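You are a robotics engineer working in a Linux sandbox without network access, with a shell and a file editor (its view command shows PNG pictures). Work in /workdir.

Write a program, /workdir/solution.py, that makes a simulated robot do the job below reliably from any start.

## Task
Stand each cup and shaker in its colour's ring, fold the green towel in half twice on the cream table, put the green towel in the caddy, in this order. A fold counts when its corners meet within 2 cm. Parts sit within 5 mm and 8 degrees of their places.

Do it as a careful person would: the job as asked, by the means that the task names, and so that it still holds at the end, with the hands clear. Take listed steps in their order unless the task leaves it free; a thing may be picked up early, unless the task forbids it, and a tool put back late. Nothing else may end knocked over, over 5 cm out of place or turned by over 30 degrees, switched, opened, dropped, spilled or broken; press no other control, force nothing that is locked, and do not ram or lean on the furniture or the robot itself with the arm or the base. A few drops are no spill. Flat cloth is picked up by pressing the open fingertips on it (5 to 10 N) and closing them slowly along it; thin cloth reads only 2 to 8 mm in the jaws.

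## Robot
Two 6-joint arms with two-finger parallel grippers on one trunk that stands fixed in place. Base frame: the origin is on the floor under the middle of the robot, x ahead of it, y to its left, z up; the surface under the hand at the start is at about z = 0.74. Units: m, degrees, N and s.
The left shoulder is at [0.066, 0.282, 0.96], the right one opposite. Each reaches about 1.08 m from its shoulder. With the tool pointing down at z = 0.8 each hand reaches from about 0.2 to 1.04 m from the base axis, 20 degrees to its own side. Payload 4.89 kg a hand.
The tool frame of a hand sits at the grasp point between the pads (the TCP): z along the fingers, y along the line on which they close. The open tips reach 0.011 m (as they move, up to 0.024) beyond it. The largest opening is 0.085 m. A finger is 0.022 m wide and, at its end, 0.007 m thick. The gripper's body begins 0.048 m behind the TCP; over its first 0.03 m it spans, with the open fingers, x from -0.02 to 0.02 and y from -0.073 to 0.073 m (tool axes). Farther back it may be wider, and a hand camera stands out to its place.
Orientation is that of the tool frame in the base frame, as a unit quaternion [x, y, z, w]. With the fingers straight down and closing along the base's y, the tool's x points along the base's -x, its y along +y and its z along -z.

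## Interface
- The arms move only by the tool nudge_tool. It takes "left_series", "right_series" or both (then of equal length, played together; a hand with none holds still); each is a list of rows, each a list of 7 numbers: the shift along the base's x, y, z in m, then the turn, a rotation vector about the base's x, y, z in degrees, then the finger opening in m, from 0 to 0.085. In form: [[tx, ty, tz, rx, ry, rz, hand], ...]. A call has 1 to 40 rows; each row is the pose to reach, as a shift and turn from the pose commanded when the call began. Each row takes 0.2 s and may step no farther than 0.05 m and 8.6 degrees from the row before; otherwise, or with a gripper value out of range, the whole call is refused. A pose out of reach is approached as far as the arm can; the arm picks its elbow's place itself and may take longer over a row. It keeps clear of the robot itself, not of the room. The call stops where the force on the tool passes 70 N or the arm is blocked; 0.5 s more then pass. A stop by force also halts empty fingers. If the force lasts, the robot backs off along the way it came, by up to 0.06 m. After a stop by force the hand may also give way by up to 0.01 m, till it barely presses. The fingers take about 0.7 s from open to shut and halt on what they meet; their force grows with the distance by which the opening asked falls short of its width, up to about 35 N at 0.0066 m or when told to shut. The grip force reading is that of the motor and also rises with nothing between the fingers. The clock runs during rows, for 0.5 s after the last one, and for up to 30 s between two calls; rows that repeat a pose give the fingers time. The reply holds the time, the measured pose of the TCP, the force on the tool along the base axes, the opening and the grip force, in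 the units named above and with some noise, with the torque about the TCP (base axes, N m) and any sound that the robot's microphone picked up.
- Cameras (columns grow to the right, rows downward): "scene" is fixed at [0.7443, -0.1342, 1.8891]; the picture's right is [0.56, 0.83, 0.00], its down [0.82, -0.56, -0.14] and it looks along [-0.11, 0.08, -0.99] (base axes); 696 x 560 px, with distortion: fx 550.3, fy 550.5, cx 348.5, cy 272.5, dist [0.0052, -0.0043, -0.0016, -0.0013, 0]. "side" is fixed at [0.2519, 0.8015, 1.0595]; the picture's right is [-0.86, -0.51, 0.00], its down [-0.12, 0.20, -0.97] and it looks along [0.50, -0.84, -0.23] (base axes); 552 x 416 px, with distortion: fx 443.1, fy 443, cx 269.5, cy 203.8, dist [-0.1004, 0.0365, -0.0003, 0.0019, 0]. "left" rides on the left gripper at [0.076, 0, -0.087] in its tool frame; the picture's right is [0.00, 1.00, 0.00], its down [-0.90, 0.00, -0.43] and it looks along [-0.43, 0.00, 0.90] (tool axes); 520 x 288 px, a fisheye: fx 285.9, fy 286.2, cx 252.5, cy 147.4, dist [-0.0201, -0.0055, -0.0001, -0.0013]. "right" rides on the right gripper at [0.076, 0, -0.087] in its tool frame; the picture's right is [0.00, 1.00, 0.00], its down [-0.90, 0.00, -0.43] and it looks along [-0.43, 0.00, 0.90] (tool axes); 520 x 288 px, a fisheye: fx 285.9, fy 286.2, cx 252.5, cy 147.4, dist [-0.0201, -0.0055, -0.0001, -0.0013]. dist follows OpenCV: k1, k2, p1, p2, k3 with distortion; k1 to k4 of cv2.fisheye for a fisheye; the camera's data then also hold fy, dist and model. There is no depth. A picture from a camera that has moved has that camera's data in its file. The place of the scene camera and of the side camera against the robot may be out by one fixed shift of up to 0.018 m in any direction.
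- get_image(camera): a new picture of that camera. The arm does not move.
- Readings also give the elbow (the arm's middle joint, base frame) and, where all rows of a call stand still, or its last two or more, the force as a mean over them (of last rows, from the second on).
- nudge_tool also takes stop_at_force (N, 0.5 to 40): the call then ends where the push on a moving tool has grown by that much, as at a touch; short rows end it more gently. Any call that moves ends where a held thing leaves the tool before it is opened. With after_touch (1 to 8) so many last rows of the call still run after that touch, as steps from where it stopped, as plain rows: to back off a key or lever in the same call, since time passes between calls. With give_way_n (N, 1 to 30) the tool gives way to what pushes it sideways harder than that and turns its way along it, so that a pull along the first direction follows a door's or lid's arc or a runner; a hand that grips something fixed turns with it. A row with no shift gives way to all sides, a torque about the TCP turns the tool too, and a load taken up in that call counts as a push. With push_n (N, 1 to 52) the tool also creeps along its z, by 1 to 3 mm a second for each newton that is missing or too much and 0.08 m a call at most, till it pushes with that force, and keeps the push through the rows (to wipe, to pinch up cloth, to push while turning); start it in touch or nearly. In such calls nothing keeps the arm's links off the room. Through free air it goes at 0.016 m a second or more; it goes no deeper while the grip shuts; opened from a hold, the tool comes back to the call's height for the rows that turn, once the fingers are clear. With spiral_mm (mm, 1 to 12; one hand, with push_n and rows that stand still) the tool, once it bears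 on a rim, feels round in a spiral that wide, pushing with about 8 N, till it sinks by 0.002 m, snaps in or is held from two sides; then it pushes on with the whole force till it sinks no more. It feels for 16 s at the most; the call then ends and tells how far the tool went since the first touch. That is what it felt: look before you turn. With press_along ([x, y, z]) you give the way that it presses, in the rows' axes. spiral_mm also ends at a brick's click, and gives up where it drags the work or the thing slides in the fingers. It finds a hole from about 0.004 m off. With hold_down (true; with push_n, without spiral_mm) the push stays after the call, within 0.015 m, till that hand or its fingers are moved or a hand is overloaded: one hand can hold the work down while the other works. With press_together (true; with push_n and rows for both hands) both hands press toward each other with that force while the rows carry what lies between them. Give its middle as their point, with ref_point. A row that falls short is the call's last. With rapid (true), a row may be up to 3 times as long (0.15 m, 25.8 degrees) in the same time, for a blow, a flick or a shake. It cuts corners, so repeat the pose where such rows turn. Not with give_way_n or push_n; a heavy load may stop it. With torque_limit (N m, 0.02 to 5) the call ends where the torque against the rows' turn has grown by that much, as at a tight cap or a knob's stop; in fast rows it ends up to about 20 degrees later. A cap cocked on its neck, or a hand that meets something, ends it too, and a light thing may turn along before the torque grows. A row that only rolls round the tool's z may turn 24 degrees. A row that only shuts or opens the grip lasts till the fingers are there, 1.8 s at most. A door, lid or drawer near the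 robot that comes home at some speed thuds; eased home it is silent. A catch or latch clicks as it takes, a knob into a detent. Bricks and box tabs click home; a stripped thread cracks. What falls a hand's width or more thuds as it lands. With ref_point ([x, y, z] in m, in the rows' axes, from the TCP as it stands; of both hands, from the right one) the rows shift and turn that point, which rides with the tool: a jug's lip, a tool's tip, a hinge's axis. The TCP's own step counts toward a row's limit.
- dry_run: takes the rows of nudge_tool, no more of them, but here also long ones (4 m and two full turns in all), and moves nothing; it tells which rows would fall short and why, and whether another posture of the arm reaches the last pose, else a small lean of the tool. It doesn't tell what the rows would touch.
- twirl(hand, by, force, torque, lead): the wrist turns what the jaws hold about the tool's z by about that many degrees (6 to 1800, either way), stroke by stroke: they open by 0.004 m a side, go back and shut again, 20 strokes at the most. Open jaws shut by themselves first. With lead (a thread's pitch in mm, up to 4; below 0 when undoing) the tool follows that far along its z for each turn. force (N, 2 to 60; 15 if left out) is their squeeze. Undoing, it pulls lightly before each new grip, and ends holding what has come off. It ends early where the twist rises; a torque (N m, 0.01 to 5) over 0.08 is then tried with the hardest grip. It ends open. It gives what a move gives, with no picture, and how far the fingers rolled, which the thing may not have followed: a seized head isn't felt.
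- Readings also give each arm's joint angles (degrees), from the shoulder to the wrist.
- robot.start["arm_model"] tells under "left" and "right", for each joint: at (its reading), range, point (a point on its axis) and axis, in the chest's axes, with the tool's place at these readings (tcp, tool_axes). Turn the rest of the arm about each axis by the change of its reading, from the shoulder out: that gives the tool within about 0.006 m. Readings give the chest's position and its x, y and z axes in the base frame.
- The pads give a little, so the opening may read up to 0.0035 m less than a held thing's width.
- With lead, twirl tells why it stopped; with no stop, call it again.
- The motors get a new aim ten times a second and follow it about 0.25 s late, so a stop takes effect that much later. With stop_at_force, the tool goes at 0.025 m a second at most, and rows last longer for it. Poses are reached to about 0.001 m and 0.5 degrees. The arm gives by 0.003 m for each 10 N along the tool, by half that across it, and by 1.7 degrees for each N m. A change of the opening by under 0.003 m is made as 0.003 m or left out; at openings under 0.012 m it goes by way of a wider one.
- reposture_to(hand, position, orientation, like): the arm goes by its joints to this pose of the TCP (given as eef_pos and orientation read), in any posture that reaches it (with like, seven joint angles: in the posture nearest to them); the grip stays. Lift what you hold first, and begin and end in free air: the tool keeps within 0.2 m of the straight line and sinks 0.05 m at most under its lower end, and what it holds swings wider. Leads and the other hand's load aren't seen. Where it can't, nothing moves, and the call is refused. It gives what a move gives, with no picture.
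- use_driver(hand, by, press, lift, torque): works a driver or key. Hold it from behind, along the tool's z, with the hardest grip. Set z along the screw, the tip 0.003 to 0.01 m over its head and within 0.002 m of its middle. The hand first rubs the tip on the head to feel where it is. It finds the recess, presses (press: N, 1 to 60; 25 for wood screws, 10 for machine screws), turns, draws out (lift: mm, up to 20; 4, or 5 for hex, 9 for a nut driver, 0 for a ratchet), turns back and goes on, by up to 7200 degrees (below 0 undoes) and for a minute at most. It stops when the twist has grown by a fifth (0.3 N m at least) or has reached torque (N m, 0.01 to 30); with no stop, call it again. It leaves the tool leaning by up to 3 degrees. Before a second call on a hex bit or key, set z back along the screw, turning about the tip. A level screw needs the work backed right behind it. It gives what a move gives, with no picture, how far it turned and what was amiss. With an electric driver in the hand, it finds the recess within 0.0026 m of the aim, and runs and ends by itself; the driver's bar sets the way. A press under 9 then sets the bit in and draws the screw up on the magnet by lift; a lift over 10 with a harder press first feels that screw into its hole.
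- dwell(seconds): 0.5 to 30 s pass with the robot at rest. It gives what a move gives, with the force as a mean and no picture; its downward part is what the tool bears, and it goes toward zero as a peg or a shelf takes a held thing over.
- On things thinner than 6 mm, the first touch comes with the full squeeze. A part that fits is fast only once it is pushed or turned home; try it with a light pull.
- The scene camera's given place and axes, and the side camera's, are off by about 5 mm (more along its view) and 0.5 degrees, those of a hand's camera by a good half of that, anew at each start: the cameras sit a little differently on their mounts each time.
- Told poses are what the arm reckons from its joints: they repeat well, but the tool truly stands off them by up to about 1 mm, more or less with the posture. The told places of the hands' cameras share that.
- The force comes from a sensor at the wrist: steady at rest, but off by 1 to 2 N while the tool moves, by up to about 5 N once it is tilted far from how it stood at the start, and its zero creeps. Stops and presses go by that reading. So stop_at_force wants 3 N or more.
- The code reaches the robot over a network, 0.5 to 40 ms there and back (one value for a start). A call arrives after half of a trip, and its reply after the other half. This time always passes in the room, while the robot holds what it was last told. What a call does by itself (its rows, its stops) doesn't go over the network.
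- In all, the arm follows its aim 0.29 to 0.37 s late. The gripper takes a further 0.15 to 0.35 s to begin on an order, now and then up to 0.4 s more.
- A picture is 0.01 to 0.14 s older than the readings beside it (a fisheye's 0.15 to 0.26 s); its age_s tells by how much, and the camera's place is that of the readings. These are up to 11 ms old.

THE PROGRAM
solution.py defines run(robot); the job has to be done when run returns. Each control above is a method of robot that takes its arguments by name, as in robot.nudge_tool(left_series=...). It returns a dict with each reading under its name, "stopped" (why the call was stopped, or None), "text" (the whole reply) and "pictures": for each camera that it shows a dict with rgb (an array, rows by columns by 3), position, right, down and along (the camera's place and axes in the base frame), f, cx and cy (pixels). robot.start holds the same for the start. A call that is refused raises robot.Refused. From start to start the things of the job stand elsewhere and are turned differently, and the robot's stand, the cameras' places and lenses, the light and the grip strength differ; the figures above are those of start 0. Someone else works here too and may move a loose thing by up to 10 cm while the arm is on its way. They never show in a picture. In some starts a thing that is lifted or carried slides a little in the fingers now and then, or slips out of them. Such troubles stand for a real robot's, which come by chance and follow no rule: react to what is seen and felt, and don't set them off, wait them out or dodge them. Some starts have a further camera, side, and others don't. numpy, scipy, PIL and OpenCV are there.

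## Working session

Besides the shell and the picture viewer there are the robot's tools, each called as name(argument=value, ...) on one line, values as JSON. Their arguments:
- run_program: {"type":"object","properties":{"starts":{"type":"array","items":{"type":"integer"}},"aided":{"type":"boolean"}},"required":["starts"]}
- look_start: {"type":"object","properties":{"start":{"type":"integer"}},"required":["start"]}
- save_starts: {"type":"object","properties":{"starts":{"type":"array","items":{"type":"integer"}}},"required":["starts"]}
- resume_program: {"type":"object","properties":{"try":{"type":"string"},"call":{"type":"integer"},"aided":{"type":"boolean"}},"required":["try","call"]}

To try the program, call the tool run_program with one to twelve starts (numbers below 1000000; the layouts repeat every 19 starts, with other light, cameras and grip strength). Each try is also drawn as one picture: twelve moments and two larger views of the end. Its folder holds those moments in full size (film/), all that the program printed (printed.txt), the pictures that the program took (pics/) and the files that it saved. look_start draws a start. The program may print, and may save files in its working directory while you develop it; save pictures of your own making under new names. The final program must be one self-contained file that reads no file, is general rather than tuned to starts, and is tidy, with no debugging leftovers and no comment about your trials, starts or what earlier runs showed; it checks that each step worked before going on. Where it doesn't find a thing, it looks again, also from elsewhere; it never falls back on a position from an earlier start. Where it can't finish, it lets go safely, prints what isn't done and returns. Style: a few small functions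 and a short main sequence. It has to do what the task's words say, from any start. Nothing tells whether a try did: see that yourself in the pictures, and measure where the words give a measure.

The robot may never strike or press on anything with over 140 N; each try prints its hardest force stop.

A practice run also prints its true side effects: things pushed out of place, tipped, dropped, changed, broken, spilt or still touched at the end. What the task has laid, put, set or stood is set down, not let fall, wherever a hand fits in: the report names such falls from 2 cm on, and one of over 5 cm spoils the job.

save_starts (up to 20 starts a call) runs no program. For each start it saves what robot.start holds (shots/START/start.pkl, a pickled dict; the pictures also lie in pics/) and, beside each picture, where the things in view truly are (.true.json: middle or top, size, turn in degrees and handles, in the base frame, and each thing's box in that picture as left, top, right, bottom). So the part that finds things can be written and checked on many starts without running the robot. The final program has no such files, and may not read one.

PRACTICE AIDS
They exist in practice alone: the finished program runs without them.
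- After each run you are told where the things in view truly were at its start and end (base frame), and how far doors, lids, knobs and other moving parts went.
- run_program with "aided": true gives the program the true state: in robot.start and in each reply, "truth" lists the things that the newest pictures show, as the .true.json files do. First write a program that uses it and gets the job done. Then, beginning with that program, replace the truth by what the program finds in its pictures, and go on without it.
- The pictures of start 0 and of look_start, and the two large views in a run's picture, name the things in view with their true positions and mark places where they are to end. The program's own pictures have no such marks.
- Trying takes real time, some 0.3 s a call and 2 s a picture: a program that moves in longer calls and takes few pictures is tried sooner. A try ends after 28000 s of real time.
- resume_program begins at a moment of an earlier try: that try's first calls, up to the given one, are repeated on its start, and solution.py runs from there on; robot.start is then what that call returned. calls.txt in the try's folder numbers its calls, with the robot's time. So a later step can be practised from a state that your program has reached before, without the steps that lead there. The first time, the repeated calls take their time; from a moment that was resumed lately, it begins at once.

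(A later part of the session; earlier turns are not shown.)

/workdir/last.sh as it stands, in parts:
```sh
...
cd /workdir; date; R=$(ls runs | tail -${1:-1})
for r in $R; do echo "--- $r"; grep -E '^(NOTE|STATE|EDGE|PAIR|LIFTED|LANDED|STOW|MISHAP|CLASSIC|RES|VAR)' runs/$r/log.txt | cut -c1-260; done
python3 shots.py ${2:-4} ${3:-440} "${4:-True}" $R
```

```bash
cd /workdir; ls; ls src; grep -E '^(RES|VAR|STATE|PAIR|LIFTED|LANDED|NOTE|MISHAP)' runs/025_start*/log.txt | cut -c1-220 | sed 's#runs/025_##; s#/log.txt##' | head -300
```

```text
build.sh
calib011.pkl
claim
head.py
hook0.py
hook9.py
hookn.py
hookp.py
hookq.py
hookt.py
last.sh
lib.py
mont.py
pics
runs
shots
shots.py
solution.py
src
start0
starts.py
sumlog.py
t_cad.py
t_col.py
t_crop.py
t_dbg.py
t_dims.py
t_dims2.py
t_edge.py
t_fake.py
t_find.py
t_fing.py
t_flat.py
t_hue.py
t_m.py
t_o.py
t_pin.py
t_plan.py
t_rel.py
t_ring.py
t_s9.py
t_spine.py
t_start.py
t_stripe.py
t_table.py
t_tail.py
t_trail.py
t_v9.py
truth.txt
tu.py
tw.py
v
caddy.py
cloth.py
cloth_old.py
core.py
dev.py
exp1.py
exp10.py
exp11.py
exp2.py
exp3.py
exp4.py
exp5.py
exp6.py
exp7.py
exp8.py
exp9.py
handle.py
move.py
p1.py
p2.py
p3.py
p4.py
p5.py
pieces.py
plan.py
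px.py
res.py
room.py
towel.py
towel_old.py
towel_v2.py
tr.py
vision.py
start0:NOTE tail left 0.7554 0.4598 [0.376, -0.046]
start0:NOTE span 0.5094
start0:NOTE ear left -37.338158 0.9173 [-0.032, 0.02] [0.658, 0.112]
start0:NOTE ear2 0.9289 0.273 [0.66, 0.1]
start0:NOTE span 0.2648
start0:STATE 0 area 0.91 [1, 7, 1, 1] [-27, 10, -26, -38] true [-7.0, 9.0, -33.0, -25.0] z [15, 0, 0, 22]
start0:VAR D1 (2, 1) [9, 0, 0]
start0:RES D1 0.785 0.045 l k 2 w 3 calls 12 dirt [9, 0, 0] held [22, 7, 11] land [30, -1, 2] F -0.2 tail [5, 28] moved [0, 0]
start0:RES D1 0.785 0.045 r k 1 w 2 calls 12 dirt [9, 0, 0] held [3, 3, 20] land [4, 15, 2] F -0.2 tail [-19, 25] moved [0, 0]
start0:VAR A2 (3, 0) [4, 3, 0]
start0:RES A2 0.785 0.02 l k 3 w 3 calls 7 dirt [4, 3, 0] held [0, 6, 32] land [41, 9, 12] F -0.5 tail [-26, 8] moved [0, 0]
start0:RES A2 0.785 0.02 r k 0 w 3 calls 7 dirt [4, 3, 0] held [1, 10, 20] land [36, 5, 2] F -0.5 tail [-28, 5] moved [0, 0]
start0:VAR B (2, 1) [3, 6, 1]
start0:RES B 0.772 0.045 l k 2 w 4 calls 6 dirt [3, 6, 1] held [9, 1, 5] land [13, 6, 1] F 0.2 tail [15, 5] moved [0, 0]
start0:RES B 0.772 0.045 r k 1 w 3 calls 6 dirt [3, 6, 1] held [9, 2, 7] land [9, 13, 1] F 0.2 tail [-2, 3] moved [0, 0]
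start0:VAR C (3, 0) [3, 13, 0]
start0:RES C 0.785 0.045 l k 3 w 3 calls 6 dirt [3, 13, 0] held [16, 12, 11] land [20, 9, 2] F 0.1 tail [-19, 0] moved [0, 0]
start0:RES C 0.785 0.045 r k 0 w 4 calls 6 dirt [3, 13, 0] held [6, 20, 29] land [2, 23, 2] F 0.1 tail [-18, -2] moved [0, 0]
start0:VAR B (2, 1) [2, 0, 4]
start0:RES B 0.772 0.02 l k 2 w 3 calls 6 dirt [2, 0, 4] held [14, 0, 10] land [3, 28, 2] F -0.0 tail [6, 2] moved [0, 0]
start0:RES B 0.772 0.02 r k 1 w 3 calls 6 dirt [2, 0, 4] held [9, 2, 7] land [10, 19, 1] F -0.0 tail [-5, -2] moved [0, 0]
start0:VAR full B (np.float64(0.0105), np.float64(0.0205))
start0:NOTE lower [-44.4609, -8.5341] 0.7517 [-43.0467, -9.8507] 0.8414
start0:NOTE true [4, -13] [1, -13]
start0:STATE 1 area 0.99 [0, 5, 8, 15] [0, -17, 10, 4] true [18, 28, 289, 331, 316, 304] z [9, 2, 9, 4]
start0:LANDED left (2, [12, 43, 9], [12, 43, 9]) (3, [8, 16, 4], [7, 16, 4]) right (0, [9, 1, 11], [17, 30, 9]) (1, [11, 43, 4], [11, 45, 2])
start0:PAIR [4, 4]
start0:LIFTED [79, 79]
start0:NOTE lower [-10.0, 22.0] 0.7556 [-14.0, 14.0] 0.912
start0:PAIR splay [2, 3, 6] before ([27, 4], [15, 6])
start0:NOTE true [6, 24] [-14, 14]
start0:STATE 2 area 1.03 [7, 3, 1, 3] [-3, 0, -1, 6] true [29, 6, 25, 20, 22, 19] z [4, 11, 4, 0]
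start0:LANDED left (0, [-10, 28, 19], [-13, 53, 4]) (1, [-1, 3, 26], [11, 37, 11]) (2, [9, 55, 6], [9, 56, 4]) (3, [12, 52, 0], [12, 52, 0]) right
start1:NOTE tail left 0.7578 0.4615 [0.374, -0.044]
start1:NOTE span 0.5092
start1:NOTE ear left -37.175476 0.8972 [0.002, -0.017] [0.692, 0.076]
start1:NOTE ear2 0.9112 0.2918 [0.674, 0.088]
start1:NOTE span 0.2728
start1:STATE 0 area 0.99 [0, 2, 3, 6] [-14, -5, -6, 10] true [1.0, 9.0, -3.0, -7.0] z [2, 0, 0, 3]
start1:VAR D2 (2, 1) [9, 0, 0]
start1:RES D2 0.772 0.02 l k 2 w 3 calls 6 dirt [9, 0, 0] held [17, 16, 31] land [30, -4, 14] F -0.4 tail [5, 26] moved [0, 0]
start1:RES D2 0.772 0.02 r k 1 w 2 calls 6 dirt [9, 0, 0] held [6, 7, 30] land [17, 24, 13] F -0.4 tail [-12, 21] moved [0, 1]
start1:VAR D2 (3, 0) [4, 0, 6]
start1:RES D2 0.772 0.02 l k 3 w 2 calls 8 dirt [4, 0, 6] held [11, 13, 23] land [24, 26, 4] F -0.2 tail [-21, -23] moved [0, 0]
start1:RES D2 0.772 0.02 r k 0 w 3 calls 8 dirt [4, 0, 6] held [20, 17, 16] land [20, 16, 13] F -0.2 tail [1, -30] moved [0, 0]
start1:VAR A1 (2, 1) [8, 3, 0]
start1:RES A1 0.785 0.045 l k 2 w 2 calls 7 dirt [8, 3, 0] held [0, 13, 23] land [31, 8, 7] F -0.0 tail [-48, 3] moved [0, 0]
start1:RES A1 0.785 0.045 r k 1 w 3 calls 7 dirt [8, 3, 0] held [1, 9, 20] land [26, 9, 4] F -0.0 tail [-49, -1] moved [0, 0]
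start1:VAR B (3, 0) [4, 0, 8]
start1:RES B 0.772 0.045 l k 3 w 3 calls 7 dirt [4, 0, 8] held [10, 0, 8] land [9, 22, 1] F -0.0 tail [-5, 10] moved [0, 0]
start1:RES B 0.772 0.045 r k 0 w 3 calls 7 dirt [4, 0, 8] held [5, 2, 25] land [11, 12, 15] F -0.0 tail [-12, 3] moved [0, 0]
start1:VAR A2 (2, 1) [7, 0, 0]
start1:RES A2 0.772 0.045 l k 2 w 11 calls 7 dirt [7, 0, 0] held [4, 11, 6] land [31, 7, 3] F -0.4 tail [-32, 25] moved [-1, -2]
start1:RES A2 0.772 0.045 r k 1 w 2 calls 7 dirt [7, 0, 0] held [0, 6, 7] land [18, 7, 2] F -0.4 tail [-48, 24] moved [7, -4]
start1:VAR full A3 (np.float64(0.0245), np.float64(0.0065))
start1:NOTE lower [28.3711, 14.8005] 0.7203 [11.4005, 17.7264] 0.7056
start1:NOTE true [32, 16] [13, 21]
start1:STATE 1 area 0.91 [20, 6, 5, 4] [1, -39, 9, -8] true [13, 11, 319, 333, 328, 325] z [2, 0, 0, 3]
start1:LANDED left (2, [23, 12, 0], [24, 12, 0]) (3, [1, -1, 13], [18, 3, 3]) right (0, [0, 7, 13], [18, 5, 2]) (1, [25, 11, 0], [29, 10, 0])
start1:PAIR [6, 5]
start1:LIFTED [65, 48]
start1:NOTE lower [-14.0, -9.0] 0.6065 [-4.0, -33.0] 0.8331
start1:PAIR splay [-34, -23, -9] before ([8, 7], [6, -11])
start1:NOTE true [-32, -21] [-4, -33]
start1:STATE 2 area 0.90 [26, 12, 4, 6] [6, -14, -14, -11] true [9, 48, 40, 30, 33, 47] z [8, 4, 0, 15]
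start1:LANDED left (0, [2, 8, 15], [12, 2, 8]) (1, [2, 11, 1], [17, -3, 4]) (2, [43, 11, 3], [43, 11, 0]) (3, [9, 41, 15], [10, 42, 15]) right
start10:NOTE tail left 0.7285 0.4381 [0.412, -0.018]
start10:NOTE span 0.5094
start10:NOTE ear left -36.542988 0.9164 [-0.042, -0.001] [0.648, 0.14]
start10:NOTE ear2 0.9244 0.2619 [0.65, 0.154]
start10:NOTE span 0.2664
start10:STATE 0 area 0.88 [40, 1, 7, 1] [-11, -39, -12, -26] true [-86.0, -65.0, -2.0, -14.0] z [11, 1, 0, 0]
start10:NOTE span 0.2888
start10:STATE 0 area 0.88 [34, 4, 1, 0] [-11, -43, -12, -24] true [-65.0, -81.0, -6.0, -14.0] z [2, 0, 0, 8]
start10:NOTE tail left 0.8191 0.4643 [0.408, -0.044]
start10:NOTE span 0.5105
start10:NOTE ear left -35.047386 0.811 [-0.082, 0.009] [0.608, 0.15]
start10:NOTE ear2 0.8349 0.2199 [0.61, 0.17]
start10:NOTE span 0.2131
start10:STATE 0 area 0.79 [8, 7, 1, 1] [4, -64, -42, -55] true [-24.0, -69.0, 2.0, -88.0] z [1, 0, 0, 1]
start12:NOTE tail left 0.7679 0.4669 [0.396, -0.098]
start12:NOTE span 0.51
start12:NOTE ear left -40.56453 0.911 [-0.012, -0.009] [0.678, 0.034]
start12:NOTE ear2 0.9106 0.2924 [0.676, 0.04]
start12:NOTE span 0.2758
start12:STATE 0 area 0.90 [5, 2, 10, 3] [-18, -18, -12, -44] true [-53.0, -13.0, -11.0, -35.0] z [27, 0, 0, 0]
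start12:VAR D1 (2, 1) [-13, 0, 0]
start12:RES D1 0.785 0.045 l k 2 w 4 calls 7 dirt [-13, 0, 0] held [14, 15, 26] land [23, 6, 15] F -3.8 tail [-21, -13] moved [1, 0]
start12:RES D1 0.785 0.045 r k 1 w 4 calls 7 dirt [-13, 0, 0] held [20, 20, 16] land [27, 8, 1] F -3.8 tail [-14, -19] moved [-3, 0]
start12:VAR A1 (3, 0) [6, 6, 0]
start12:RES A1 0.785 0.045 l k 3 w 2 calls 7 dirt [6, 6, 0] held [0, -4, 47] land [22, -9, 30] F 0.2 tail [-44, -3] moved [0, 0]
start12:RES A1 0.785 0.045 r k 0 w 2 calls 7 dirt [6, 6, 0] held [0, 12, 21] land [26, 10, 7] F 0.2 tail [-41, -7] moved [0, 0]
start12:VAR D2 (2, 1) [4, 0, 0]
start12:RES D2 0.772 0.045 l k 2 w 3 calls 6 dirt [4, 0, 0] held [19, 20, 25] land [33, 5, 1] F 0.2 tail [27, -8] moved [0, 0]
start12:RES D2 0.772 0.045 r k 1 w 3 calls 6 dirt [4, 0, 0] held [4, 7, 29] land [6, 17, 15] F 0.2 tail [5, -1] moved [0, 0]
start12:VAR A2 (3, 0) [-6, 19, 3]
start12:RES A2 0.785 0.02 l k 3 w 4 calls 6 dirt [-6, 19, 3] held [2, 14, 21] land [11, 8, 11] F -0.8 tail [-1, 42] moved [-2, 0]
start12:RES A2 0.785 0.02 r k 0 w 11 calls 6 dirt [-6, 19, 3] held [2, 2, 16] land [16, -9, 1] F -0.8 tail [-16, 38] moved [1, -1]
start12:VAR A2 (2, 1) [5, 2, 0]
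start12:RES A2 0.772 0.02 l k 2 w 3 calls 6 dirt [5, 2, 0] held [1, 7, 19] land [23, 2, 18] F 0.6 tail [-5, -21] moved [3, 4]
start12:RES A2 0.772 0.02 r k 1 w 4 calls 6 dirt [5, 2, 0] held [0, 4, 11] land [16, 7, 4] F 0.6 tail [-28, -4] moved [0, 3]
start12:VAR full B (np.float64(0.0105), np.float64(0.0205))
start12:NOTE lower [-46.5822, -34.697] 0.9013 [-49.4106, -31.771] 0.7619
start12:NOTE true [-8, -40] [-3, -32]
start12:STATE 1 area 0.95 [18, 8, 1, 16] [3, -41, 10, 9] true [31, 43, 260, 334, 303, 291] z [3, 0, 5, 9]
start12:LANDED left (2, [11, 55, 5], [13, 54, 5]) (3, [2, 3, 13], [16, 10, 9]) right (0, [13, 0, 13], [8, 26, 3]) (1, [10, 56, 0], [9, 57, 0])
start14:NOTE tail left 0.5183 0.3673 [0.418, 0.048]
start14:NOTE tail left 0.8407 0.3572 [0.376, 0.07]
start14:NOTE span 0.4872
start14:NOTE tail right 0.9128 0.3939 [0.482, -0.038]
start14:NOTE span 0.509
start14:NOTE ear right 8.516431 0.7572 [-0.09, -0.055] [0.6, -0.166]
start14:NOTE ear right 9.654351 0.7802 [-0.088, -0.055] [0.602, -0.166]
start14:NOTE ear2 0.765 0.1942 [0.594, -0.162]
start14:NOTE span 0.1791
start14:STATE 0 area 0.67 [0, 6, 8, 14] [-23, -102, 4, -100] true [-29.0, -154.0, -7.0, -204.0] z [0, 4, 16, 0]
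start14:NOTE tail left 0.4602 0.4519 [0.538, -0.04]
start14:NOTE tail left 0.4241 0.4403 [0.554, -0.026]
start14:NOTE tail left 0.4184 0.4396 [0.558, -0.024]
start14:NOTE span 0.5107
start14:NOTE ear right 37.981464 0.7748 [-0.018, -0.021] [0.672, -0.132]
start14:NOTE ear2 0.7422 0.2658 [0.656, -0.126]
start14:NOTE span 0.2484
start14:STATE 0 area 0.78 [11, 8, 1, 6] [-10, -47, -28, -73] true [-123.0, -63.0, -26.0, -72.0] z [0, 12, 23, 0]
start16:NOTE tail left 0.7618 0.4421 [0.464, -0.022]
start16:NOTE span 0.5107
start16:NOTE ear left -36.826992 0.9107 [-0.022, -0.011] [0.668, 0.13]
start16:NOTE ear2 0.9241 0.2786 [0.666, 0.146]
start16:NOTE span 0.2673
start16:STATE 0 area 0.98 [2, 1, 12, 2] [-13, -3, -17, 8] true [-6.0, 10.0, -7.0, -13.0] z [14, 0, 0, 8]
start16:VAR D1 (2, 1) [10, 0, 0]
start16:RES D1 0.785 0.02 l k 2 w 3 calls 6 dirt [10, 0, 0] held [11, 9, 19] land [24, 2, 2] F -1.0 tail [5, 14] moved [0, 0]
start16:RES D1 0.785 0.02 r k 1 w 3 calls 6 dirt [10, 0, 0] held [7, 9, 16] land [17, 4, 2] F -1.0 tail [-7, 10] moved [0, 0]
start16:VAR D1 (3, 0) [4, 4, 0]
start16:RES D1 0.772 0.045 l k 3 w 3 calls 6 dirt [4, 4, 0] held [4, 14, 4] land [16, 9, 1] F -2.8 tail [-18, -55] moved [-21, -8]
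start16:RES D1 0.772 0.045 r k 0 w 4 calls 6 dirt [4, 4, 0] held [18, 4, 10] land [15, 13, 1] F -2.8 tail [111, 38] moved [6, 8]
start16:NOTE tail left 0.6908 0.4127 [0.548, 0.014]
start16:NOTE span 0.51
start16:NOTE ear right 41.05318 0.8868 [-0.022, -0.021] [0.668, -0.08]
start16:NOTE ear2 0.9044 0.2734 [0.666, -0.076]
start16:NOTE span 0.2745
start16:STATE 0 area 0.83 [11, 4, 72, 3] [-5, -45, -42, -10] true [-148.0, -92.0, -5.0, -20.0] z [2, 0, 3, 15]
start2:NOTE tail left 0.7155 0.4301 [0.412, -0.09]
start2:NOTE span 0.5103
start2:NOTE ear left -36.910637 0.9099 [-0.042, 0.018] [0.648, 0.018]
start2:NOTE ear2 0.9126 0.2644 [0.654, 0.014]
start2:NOTE span 0.2611
start2:STATE 0 area 0.85 [2, 1, 1, 5] [-17, -46, -29, -28] true [-9.0, -50.0, -32.0, -22.0] z [16, 7, 0, 0]
start2:NOTE tail right 0.8115 0.4548 [0.432, -0.046]
start2:NOTE span 0.5095
start2:NOTE ear left -36.798546 0.6942 [-0.084, 0.03] [0.606, 0.03]
start2:NOTE ear left -38.718933 0.9197 [-0.03, 0.002] [0.66, 0.002]
start2:NOTE ear2 0.9156 0.2817 [0.666, 0.0]
start2:NOTE span 0.2678
start2:STATE 0 area 0.86 [3, 1, 1, 11] [-23, -50, -19, -23] true [-9.0, 8.0, -29.0, -45.0] z [19, 0, 0, 0]
start2:VAR C (2, 1) [8, 0, 0]
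start2:RES C 0.785 0.045 l k 2 w 2 calls 7 dirt [8, 0, 0] held [7, 19, 30] land [10, 19, 9] F -0.6 tail [-10, 6] moved [0, 0]
start2:RES C 0.785 0.045 r k 1 w 3 calls 7 dirt [8, 0, 0] held [17, 10, 11] land [15, 10, 2] F -0.6 tail [-20, 1] moved [-1, 0]
start2:VAR A3 (3, 0) [5, 11, 2]
start2:RES A3 0.772 0.045 l k 3 w 4 calls 8 dirt [5, 11, 2] held [1, 3, 25] land [33, 4, 3] F 0.0 tail [12, 30] moved [-1, 7]
start2:RES A3 0.772 0.045 r k 0 w 2 calls 8 dirt [5, 11, 2] held [0, 3, 7] land [5, 2, 4] F 0.0 tail [-7, 25] moved [3, 5]
start2:VAR full B (np.float64(0.0105), np.float64(0.0205))
start2:NOTE lower [-49.4106, -12.0696] 0.8546 [-40.9254, -9.1436] 0.8552
start2:NOTE true [1, -14] [11, -11]
start2:STATE 1 area 0.99 [3, 7, 4, 12] [1, -2, 6, -7] true [24, 19, 333, 291, 314, 310] z [3, 3, 8, 9]
start2:LANDED left (2, [10, 1, 12], [11, 25, 8]) (3, [10, 44, 9], [10, 44, 9]) right (0, [11, 45, 1], [11, 45, 3]) (1, [9, 0, 12], [6, 21, 3])
start2:PAIR [3, 4]
start2:LIFTED [79, 63]
start2:NOTE lower [-22.0, 23.0] 0.929 [-42.0, 15.0] 0.886
start2:PAIR splay [5, -1, -2] before ([-19, 1], [23, -6])
start2:NOTE true [-24, 22] [-42, 15]
start2:STATE 2 area 1.00 [7, 0, 12, 6] [-7, -2, -2, 5] true [41, 5, 47, 40, 47, 41] z [5, 31, 0, 2]
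start2:LANDED left (0, [6, 2, 11], [5, 2, 5]) (1, [-12, 10, 26], [-10, 29, 31]) (2, [8, 47, 0], [8, 48, 0]) (3, [13, 47, 2], [13, 48, 2]) right
start5:NOTE tail left 0.7713 0.4667 [0.354, -0.052]
start5:NOTE span 0.51
start5:NOTE ear left -40.078682 0.8771 [-0.022, -0.006] [0.668, 0.084]
start5:NOTE ear2 0.9109 0.2952 [0.68, 0.088]
start5:NOTE span 0.2758
start5:STATE 0 area 0.99 [1, 5, 15, 1] [-6, 13, -15, -9] true [-22.0, -9.0, -2.0, -4.0] z [16, 0, 0, 0]
start5:VAR A1 (2, 1) [-9, 0, 0]
start5:RES A1 0.785 0.045 l k 2 w 3 calls 7 dirt [-9, 0, 0] held [0, 8, 19] land [30, -2, 1] F -0.2 tail [-44, -54] moved [5, 1]
start5:RES A1 0.785 0.045 r k 1 w 3 calls 7 dirt [-9, 0, 0] held [-9, 0, 1] land [5, 4, 13] F -0.2 tail [-8, -58] moved [-7, 0]
start5:VAR A3 (3, 0) [6, 0, 0]
start5:RES A3 0.772 0.02 l k 3 w 3 calls 7 dirt [6, 0, 0] held [23, -12, 1] land [36, -3, 2] F 0.0 tail [23, -1] moved [0, 0]
start5:RES A3 0.772 0.02 r k 0 w 2 calls 7 dirt [6, 0, 0] held [1, 7, 7] land [25, 5, 2] F 0.0 tail [23, -4] moved [0, 0]
start5:VAR A3 (2, 1) [3, 0, 3]
start5:RES A3 0.785 0.045 l k 2 w 4 calls 7 dirt [3, 0, 3] held [-3, 10, 1] land [-6, 9, 6] F 0.4 tail [30, 33] moved [-1, 0]
start5:RES A3 0.785 0.045 r k 1 w 3 calls 7 dirt [3, 0, 3] held [-3, 9, 9] land [11, 9, 15] F 0.4 tail [1, 31] moved [0, 0]
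start5:VAR D1 (3, 0) [3, 5, 0]
start5:RES D1 0.785 0.045 l k 3 w 11 calls 6 dirt [3, 5, 0] held [8, 3, 38] land [32, 2, 2] F -0.8 tail [-32, -26] moved [-1, 0]
start5:RES D1 0.785 0.045 r k 0 w 3 calls 6 dirt [3, 5, 0] held [15, 12, 20] land [27, 1, 2] F -0.8 tail [4, -15] moved [0, 0]
start5:VAR A1 (2, 1) [-9, 0, 0]
start5:RES A1 0.785 0.02 l k 2 w 3 calls 7 dirt [-9, 0, 0] held [1, 9, 20] land [17, 3, 27] F 0.2 tail [-45, -38] moved [0, 0]
start5:RES A1 0.785 0.02 r k 1 w 3 calls 7 dirt [-9, 0, 0] held [2, 19, 11] land [13, 2, 3] F 0.2 tail [-21, -44] moved [-1, 0]
start5:VAR full B (np.float64(0.0105), np.float64(0.0205))
start5:NOTE lower [-41.6325, -5.7056] 0.6852 [-47.2893, 0.0488] 0.6584
start5:NOTE true [10, -6] [-9, -16]
start5:STATE 1 area 1.03 [4, 17, 3, 0] [4, 4, 7, 1] true [29, 16, 287, 319, 292, 315] z [10, 0, 0, 5]
start5:LANDED left (2, [15, 35, 0], [17, 36, 0]) (3, [7, 0, 13], [2, 32, 5]) right (0, [5, 1, 17], [10, 11, 10]) (1, [10, 39, 0], [10, 39, 0])
start5:PAIR [2, 4]
start5:LIFTED [75, 66]
start5:NOTE lower [-16.0, 6.0] 0.8143 [-8.0, 18.0] 0.6287
start5:PAIR splay [53, 106, -7] before ([4, 15], [28, 2])
start5:NOTE true [12, 58] [-8, 18]
start5:STATE 2 area 1.12 [32, 11, 6, 20] [11, 5, 22, 7] true [189, 117, 191, 61, 218, 58] z [11, 0, 4, 12]
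start5:LANDED left (1, [6, 1, 14], [10, 22, 0]) (2, [-21, 79, 4], [-18, 77, 4]) (3, [45, -18, 10], [46, -21, 12]) right
start6:NOTE tail left 0.47 0.4591 [0.388, -0.118]
start6:NOTE tail left 0.7122 0.4626 [0.396, -0.122]
start6:NOTE span 0.51
start6:NOTE ear left -34.05904 0.9209 [-0.024, -0.002] [0.666, -0.002]
start6:NOTE ear2 0.9129 0.29 [0.674, -0.002]
start6:NOTE span 0.2759
start6:STATE 0 area 0.89 [4, 5, 8, 3] [-20, -18, -11, -48] true [-45.0, -13.0, -24.0, -9.0] z [4, 0, 0, 0]
start6:VAR C (2, 1) [-13, 0, 0]
start6:RES C 0.772 0.02 l k 2 w 3 calls 7 dirt [-13, 0, 0] held [5, 18, 17] land [26, 9, 7] F -1.6 tail [-3, -56] moved [0, 0]
start6:RES C 0.772 0.02 r k 1 w 3 calls 7 dirt [-13, 0, 0] held [20, 19, 4] land [32, 17, 3] F -1.6 tail [21, 11] moved [0, -1]
start6:NOTE tail right 0.7304 0.4462 [0.408, -0.054]
start6:NOTE span 0.5096
start6:NOTE ear left -32.998116 0.4574 [-0.038, 0.006] [0.652, 0.006]
start6:NOTE ear left -33.51358 0.4557 [-0.036, 0.004] [0.654, 0.004]
start6:NOTE ear left -33.472042 0.4738 [-0.04, 0.012] [0.65, 0.012]
start6:NOTE ear2 0.4704 0.2702 [0.658, 0.01]
start6:NOTE span 0.2532
start6:STATE 0 area 0.93 [6, 2, 7, 5] [-18, 16, -8, -39] true [-41.0, -46.0, -3.0, 9.0] z [0, 11, 8, 1]
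start6:VAR full B (np.float64(0.0105), np.float64(0.0205))
start6:NOTE lower [-40.9254, -12.0696] 0.6699 [-45.168, -10.5578] 0.7232
start6:NOTE true [11, -13] [9, -14]
start6:STATE 1 area 1.02 [7, 9, 3, 4] [8, -13, 13, 6] true [18, 6, 316, 328, 314, 331] z [7, 0, 0, 6]
start6:LANDED left (2, [20, 37, 0], [20, 37, 0]) (3, [5, -1, 29], [21, 40, 6]) right (0, [10, 2, 11], [18, 30, 7]) (1, [10, 40, 0], [10, 44, 0])
start6:PAIR [3, 4]
start6:LIFTED [76, 62]
start6:NOTE lower [-16.0, 19.0] 0.7863 [-32.0, 11.0] 0.9238
start6:PAIR splay [-13, -2, 0] before ([-2, -1], [14, 8])
start6:NOTE true [-21, 17] [-32, 11]
start6:STATE 2 area 1.03 [4, 3, 7, 7] [-8, 7, -8, 10] true [23, 13, 28, 39, 35, 39] z [9, 3, 4, 3]
start6:LANDED left (0, [-4, 1, 25], [-9, 30, 9]) (1, [7, 1, 11], [7, 15, 3]) (2, [17, 53, 4], [17, 53, 4]) (3, [4, 54, 3], [4, 54, 3]) right
start7:NOTE tail left 0.7967 0.4198 [0.364, 0.004]
start7:NOTE span 0.4994
start7:NOTE ear left -25.321915 0.918 [-0.068, 0.021] [0.622, 0.162]
start7:NOTE ear2 0.9244 0.2424 [0.638, 0.17]
start7:NOTE span 0.2776
start7:STATE 0 area 0.98 [1, 2, 6, 4] [-23, -4, -6, 9] true [-6.0, 8.0, 1.0, -8.0] z [17, 0, 0, 7]
start7:VAR B (2, 1) [8, 0, 0]
start7:RES B 0.785 0.02 l k 2 w 2 calls 6 dirt [8, 0, 0] held [10, 0, 23] land [14, 27, 2] F 0.4 tail [-5, -6] moved [0, 0]
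start7:RES B 0.785 0.02 r k 1 w 2 calls 6 dirt [8, 0, 0] held [10, -1, 22] land [11, 29, 4] F 0.4 tail [-4, -11] moved [0, 0]
start7:VAR A3 (3, 0) [5, 7, 0]
start7:RES A3 0.772 0.045 l k 3 w 3 calls 8 dirt [5, 7, 0] held [1, 3, 21] land [41, 7, 2] F 0.1 tail [-11, 7] moved [0, 0]
start7:RES A3 0.772 0.045 r k 0 w 3 calls 8 dirt [5, 7, 0] held [0, 5, 7] land [34, 4, 2] F 0.1 tail [-14, 2] moved [0, 0]
start7:VAR C (2, 1) [5, 0, 1]
start7:RES C 0.785 0.02 l k 2 w 3 calls 6 dirt [5, 0, 1] held [7, 13, 34] land [19, 12, 13] F -0.1 tail [-24, 18] moved [0, 0]
start7:RES C 0.785 0.02 r k 1 w 3 calls 6 dirt [5, 0, 1] held [7, 18, 23] land [33, 14, 2] F -0.1 tail [-44, 12] moved [0, 0]
start7:VAR D2 (3, 0) [7, 3, 0]
start7:RES D2 0.785 0.02 l k 3 w 3 calls 6 dirt [7, 3, 0] held [9, 13, 43] land [15, 28, 2] F 0.4 tail [-36, -26] moved [0, -1]
start7:RES D2 0.785 0.02 r k 0 w 4 calls 6 dirt [7, 3, 0] held [18, 15, 20] land [14, 23, 2] F 0.4 tail [13, -15] moved [0, 0]
start7:VAR A3 (2, 1) [-8, 0, 0]
start7:RES A3 0.785 0.045 l k 2 w 6 calls 7 dirt [-8, 0, 0] held [1, 8, 10] land [0, 8, 3] F 0.2 tail [-30, -42] moved [0, 0]
start7:RES A3 0.785 0.045 r k 1 w 3 calls 7 dirt [-8, 0, 0] held [-6, 21, 13] land [-6, 22, 11] F 0.2 tail [-6, -46] moved [0, 0]
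start7:VAR C (3, 0) [5, 1, 0]
start7:RES C 0.785 0.02 l k 3 w 2 calls 9 dirt [5, 1, 0] held [5, 16, 25] land [31, 17, 2] F -0.2 tail [-39, -17] moved [0, 0]
start7:RES C 0.785 0.02 r k 0 w 3 calls 9 dirt [5, 1, 0] held [8, 16, 19] land [13, 16, 2] F -0.2 tail [-5, -8] moved [0, 0]
start7:VAR full B (np.float64(0.0105), np.float64(0.0205))
start7:NOTE lower [-46.5822, 21.8715] 0.9045 [-55.0675, 24.7975] 0.938
start7:NOTE true [0, 25] [-7, 29]
start7:STATE 1 area 0.94 [3, 10, 2, 2] [2, -12, 9, -26] true [49, 45, 334, 241, 289, 286] z [2, 7, 0, 0]
start7:LANDED left (2, [9, 1, 13], [14, 8, 0]) (3, [10, 52, 0], [10, 52, 0]) right (0, [12, 50, 3], [12, 50, 2]) (1, [23, 2, 8], [18, 2, 7])
start8:NOTE tail left 0.7518 0.4371 [0.36, -0.022]
start8:NOTE span 0.51
start8:NOTE ear left -36.189396 0.9097 [-0.028, -0.001] [0.662, 0.09]
start8:NOTE ear2 0.9202 0.2785 [0.666, 0.098]
start8:NOTE span 0.2649
start8:STATE 0 area 0.82 [7, 1, 2, 13] [-15, -57, -39, -41] true [-7.0, 5.0, -89.0, -11.0] z [19, 0, 0, 0]
start8:VAR A3 (2, 1) [5, 0, 0]
start8:RES A3 0.785 0.045 l k 2 w 5 calls 7 dirt [5, 0, 0] held [2, 10, 25] land [32, 16, 1] F -0.1 tail [47, 5] moved [0, 0]
start8:RES A3 0.785 0.045 r k 1 w 2 calls 7 dirt [5, 0, 0] held [1, -9, 23] land [22, -6, 2] F -0.1 tail [-4, 7] moved [0, 0]
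start8:VAR A2 (3, 0) [2, 2, 0]
start8:RES A2 0.772 0.045 l k 3 w 2 calls 7 dirt [2, 2, 0] held [0, 5, 10] land [20, 8, 3] F -0.4 tail [-41, -9] moved [2, 2]
start8:RES A2 0.772 0.045 r k 0 w 10 calls 7 dirt [2, 2, 0] held [-4, 6, 10] land [30, 1, 2] F -0.4 tail [-30, -17] moved [-1, 1]
start8:VAR D2 (2, 1) [9, 0, 0]
start8:RES D2 0.785 0.02 l k 2 w 3 calls 6 dirt [9, 0, 0] held [16, 17, 43] land [14, 24, 18] F -0.6 tail [5, -1] moved [0, 0]
start8:RES D2 0.785 0.02 r k 1 w 4 calls 6 dirt [9, 0, 0] held [4, 4, 36] land [4, 10, 32] F -0.6 tail [3, -10] moved [-1, 0]
start8:VAR D2 (3, 0) [9, 0, 0]
start8:RES D2 0.772 0.02 l k 3 w 4 calls 6 dirt [9, 0, 0] held [4, 4, 23] land [10, 12, 27] F -0.4 tail [20, 12] moved [-2, 0]
start8:RES D2 0.772 0.02 r k 0 w 4 calls 6 dirt [9, 0, 0] held [15, 15, 8] land [23, 15, 5] F -0.4 tail [19, 10] moved [0, 0]
start8:VAR A3 (2, 1) [2, 4, 1]
start8:RES A3 0.785 0.02 l k 2 w 3 calls 6 dirt [2, 4, 1] held [0, 8, 23] land [22, 1, 2] F -0.4 tail [-13, -16] moved [1, 0]
start8:RES A3 0.785 0.02 r k 1 w 3 calls 6 dirt [2, 4, 1] held [0, 3, 20] land [29, 5, 1] F -0.4 tail [-5, -23] moved [0, 0]
start8:VAR C (3, 0) [7, 0, 1]
start8:RES C 0.772 0.045 l k 3 w 2 calls 6 dirt [7, 0, 1] held [3, 10, 21] land [22, 2, 14] F -2.8 tail [-15, -1] moved [0, -1]
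start8:RES C 0.772 0.045 r k 0 w 3 calls 6 dirt [7, 0, 1] held [8, 19, 7] land [11, 16, 2] F -2.8 tail [-10, -6] moved [0, 0]
start8:VAR full B (np.float64(0.0105), np.float64(0.0205))
start8:NOTE lower [-46.5822, 16.2147] 0.7042 [-42.3396, 20.5549] 0.7009
start8:NOTE true [18, 17] [13, 22]
start8:STATE 1 area 0.99 [3, 3, 6, 5] [-1, -7, 9, -7] true [21, 30, 332, 298, 319, 313] z [0, 6, 25, 1]
start8:LANDED left (2, [-4, 1, 37], [2, 30, 25]) (3, [12, 41, 0], [11, 45, 1]) right (0, [11, 44, 0], [11, 44, 0]) (1, [13, 0, 15], [9, 25, 6])
start8:PAIR [4, 4]
start8:LIFTED [78, 62]
start8:NOTE lower [-8.0, 27.0] 0.9302 [-34.0, 19.0] 0.9147
start8:PAIR splay [21, 2, -7] before ([-15, -9], [20, -1])
start8:NOTE true [-14, 26] [-34, 19]
start8:STATE 2 area 1.03 [4, 6, 9, 11] [0, 2, -3, 12] true [14, 24, 17, 25, 24, 24] z [3, 12, 0, 9]
```

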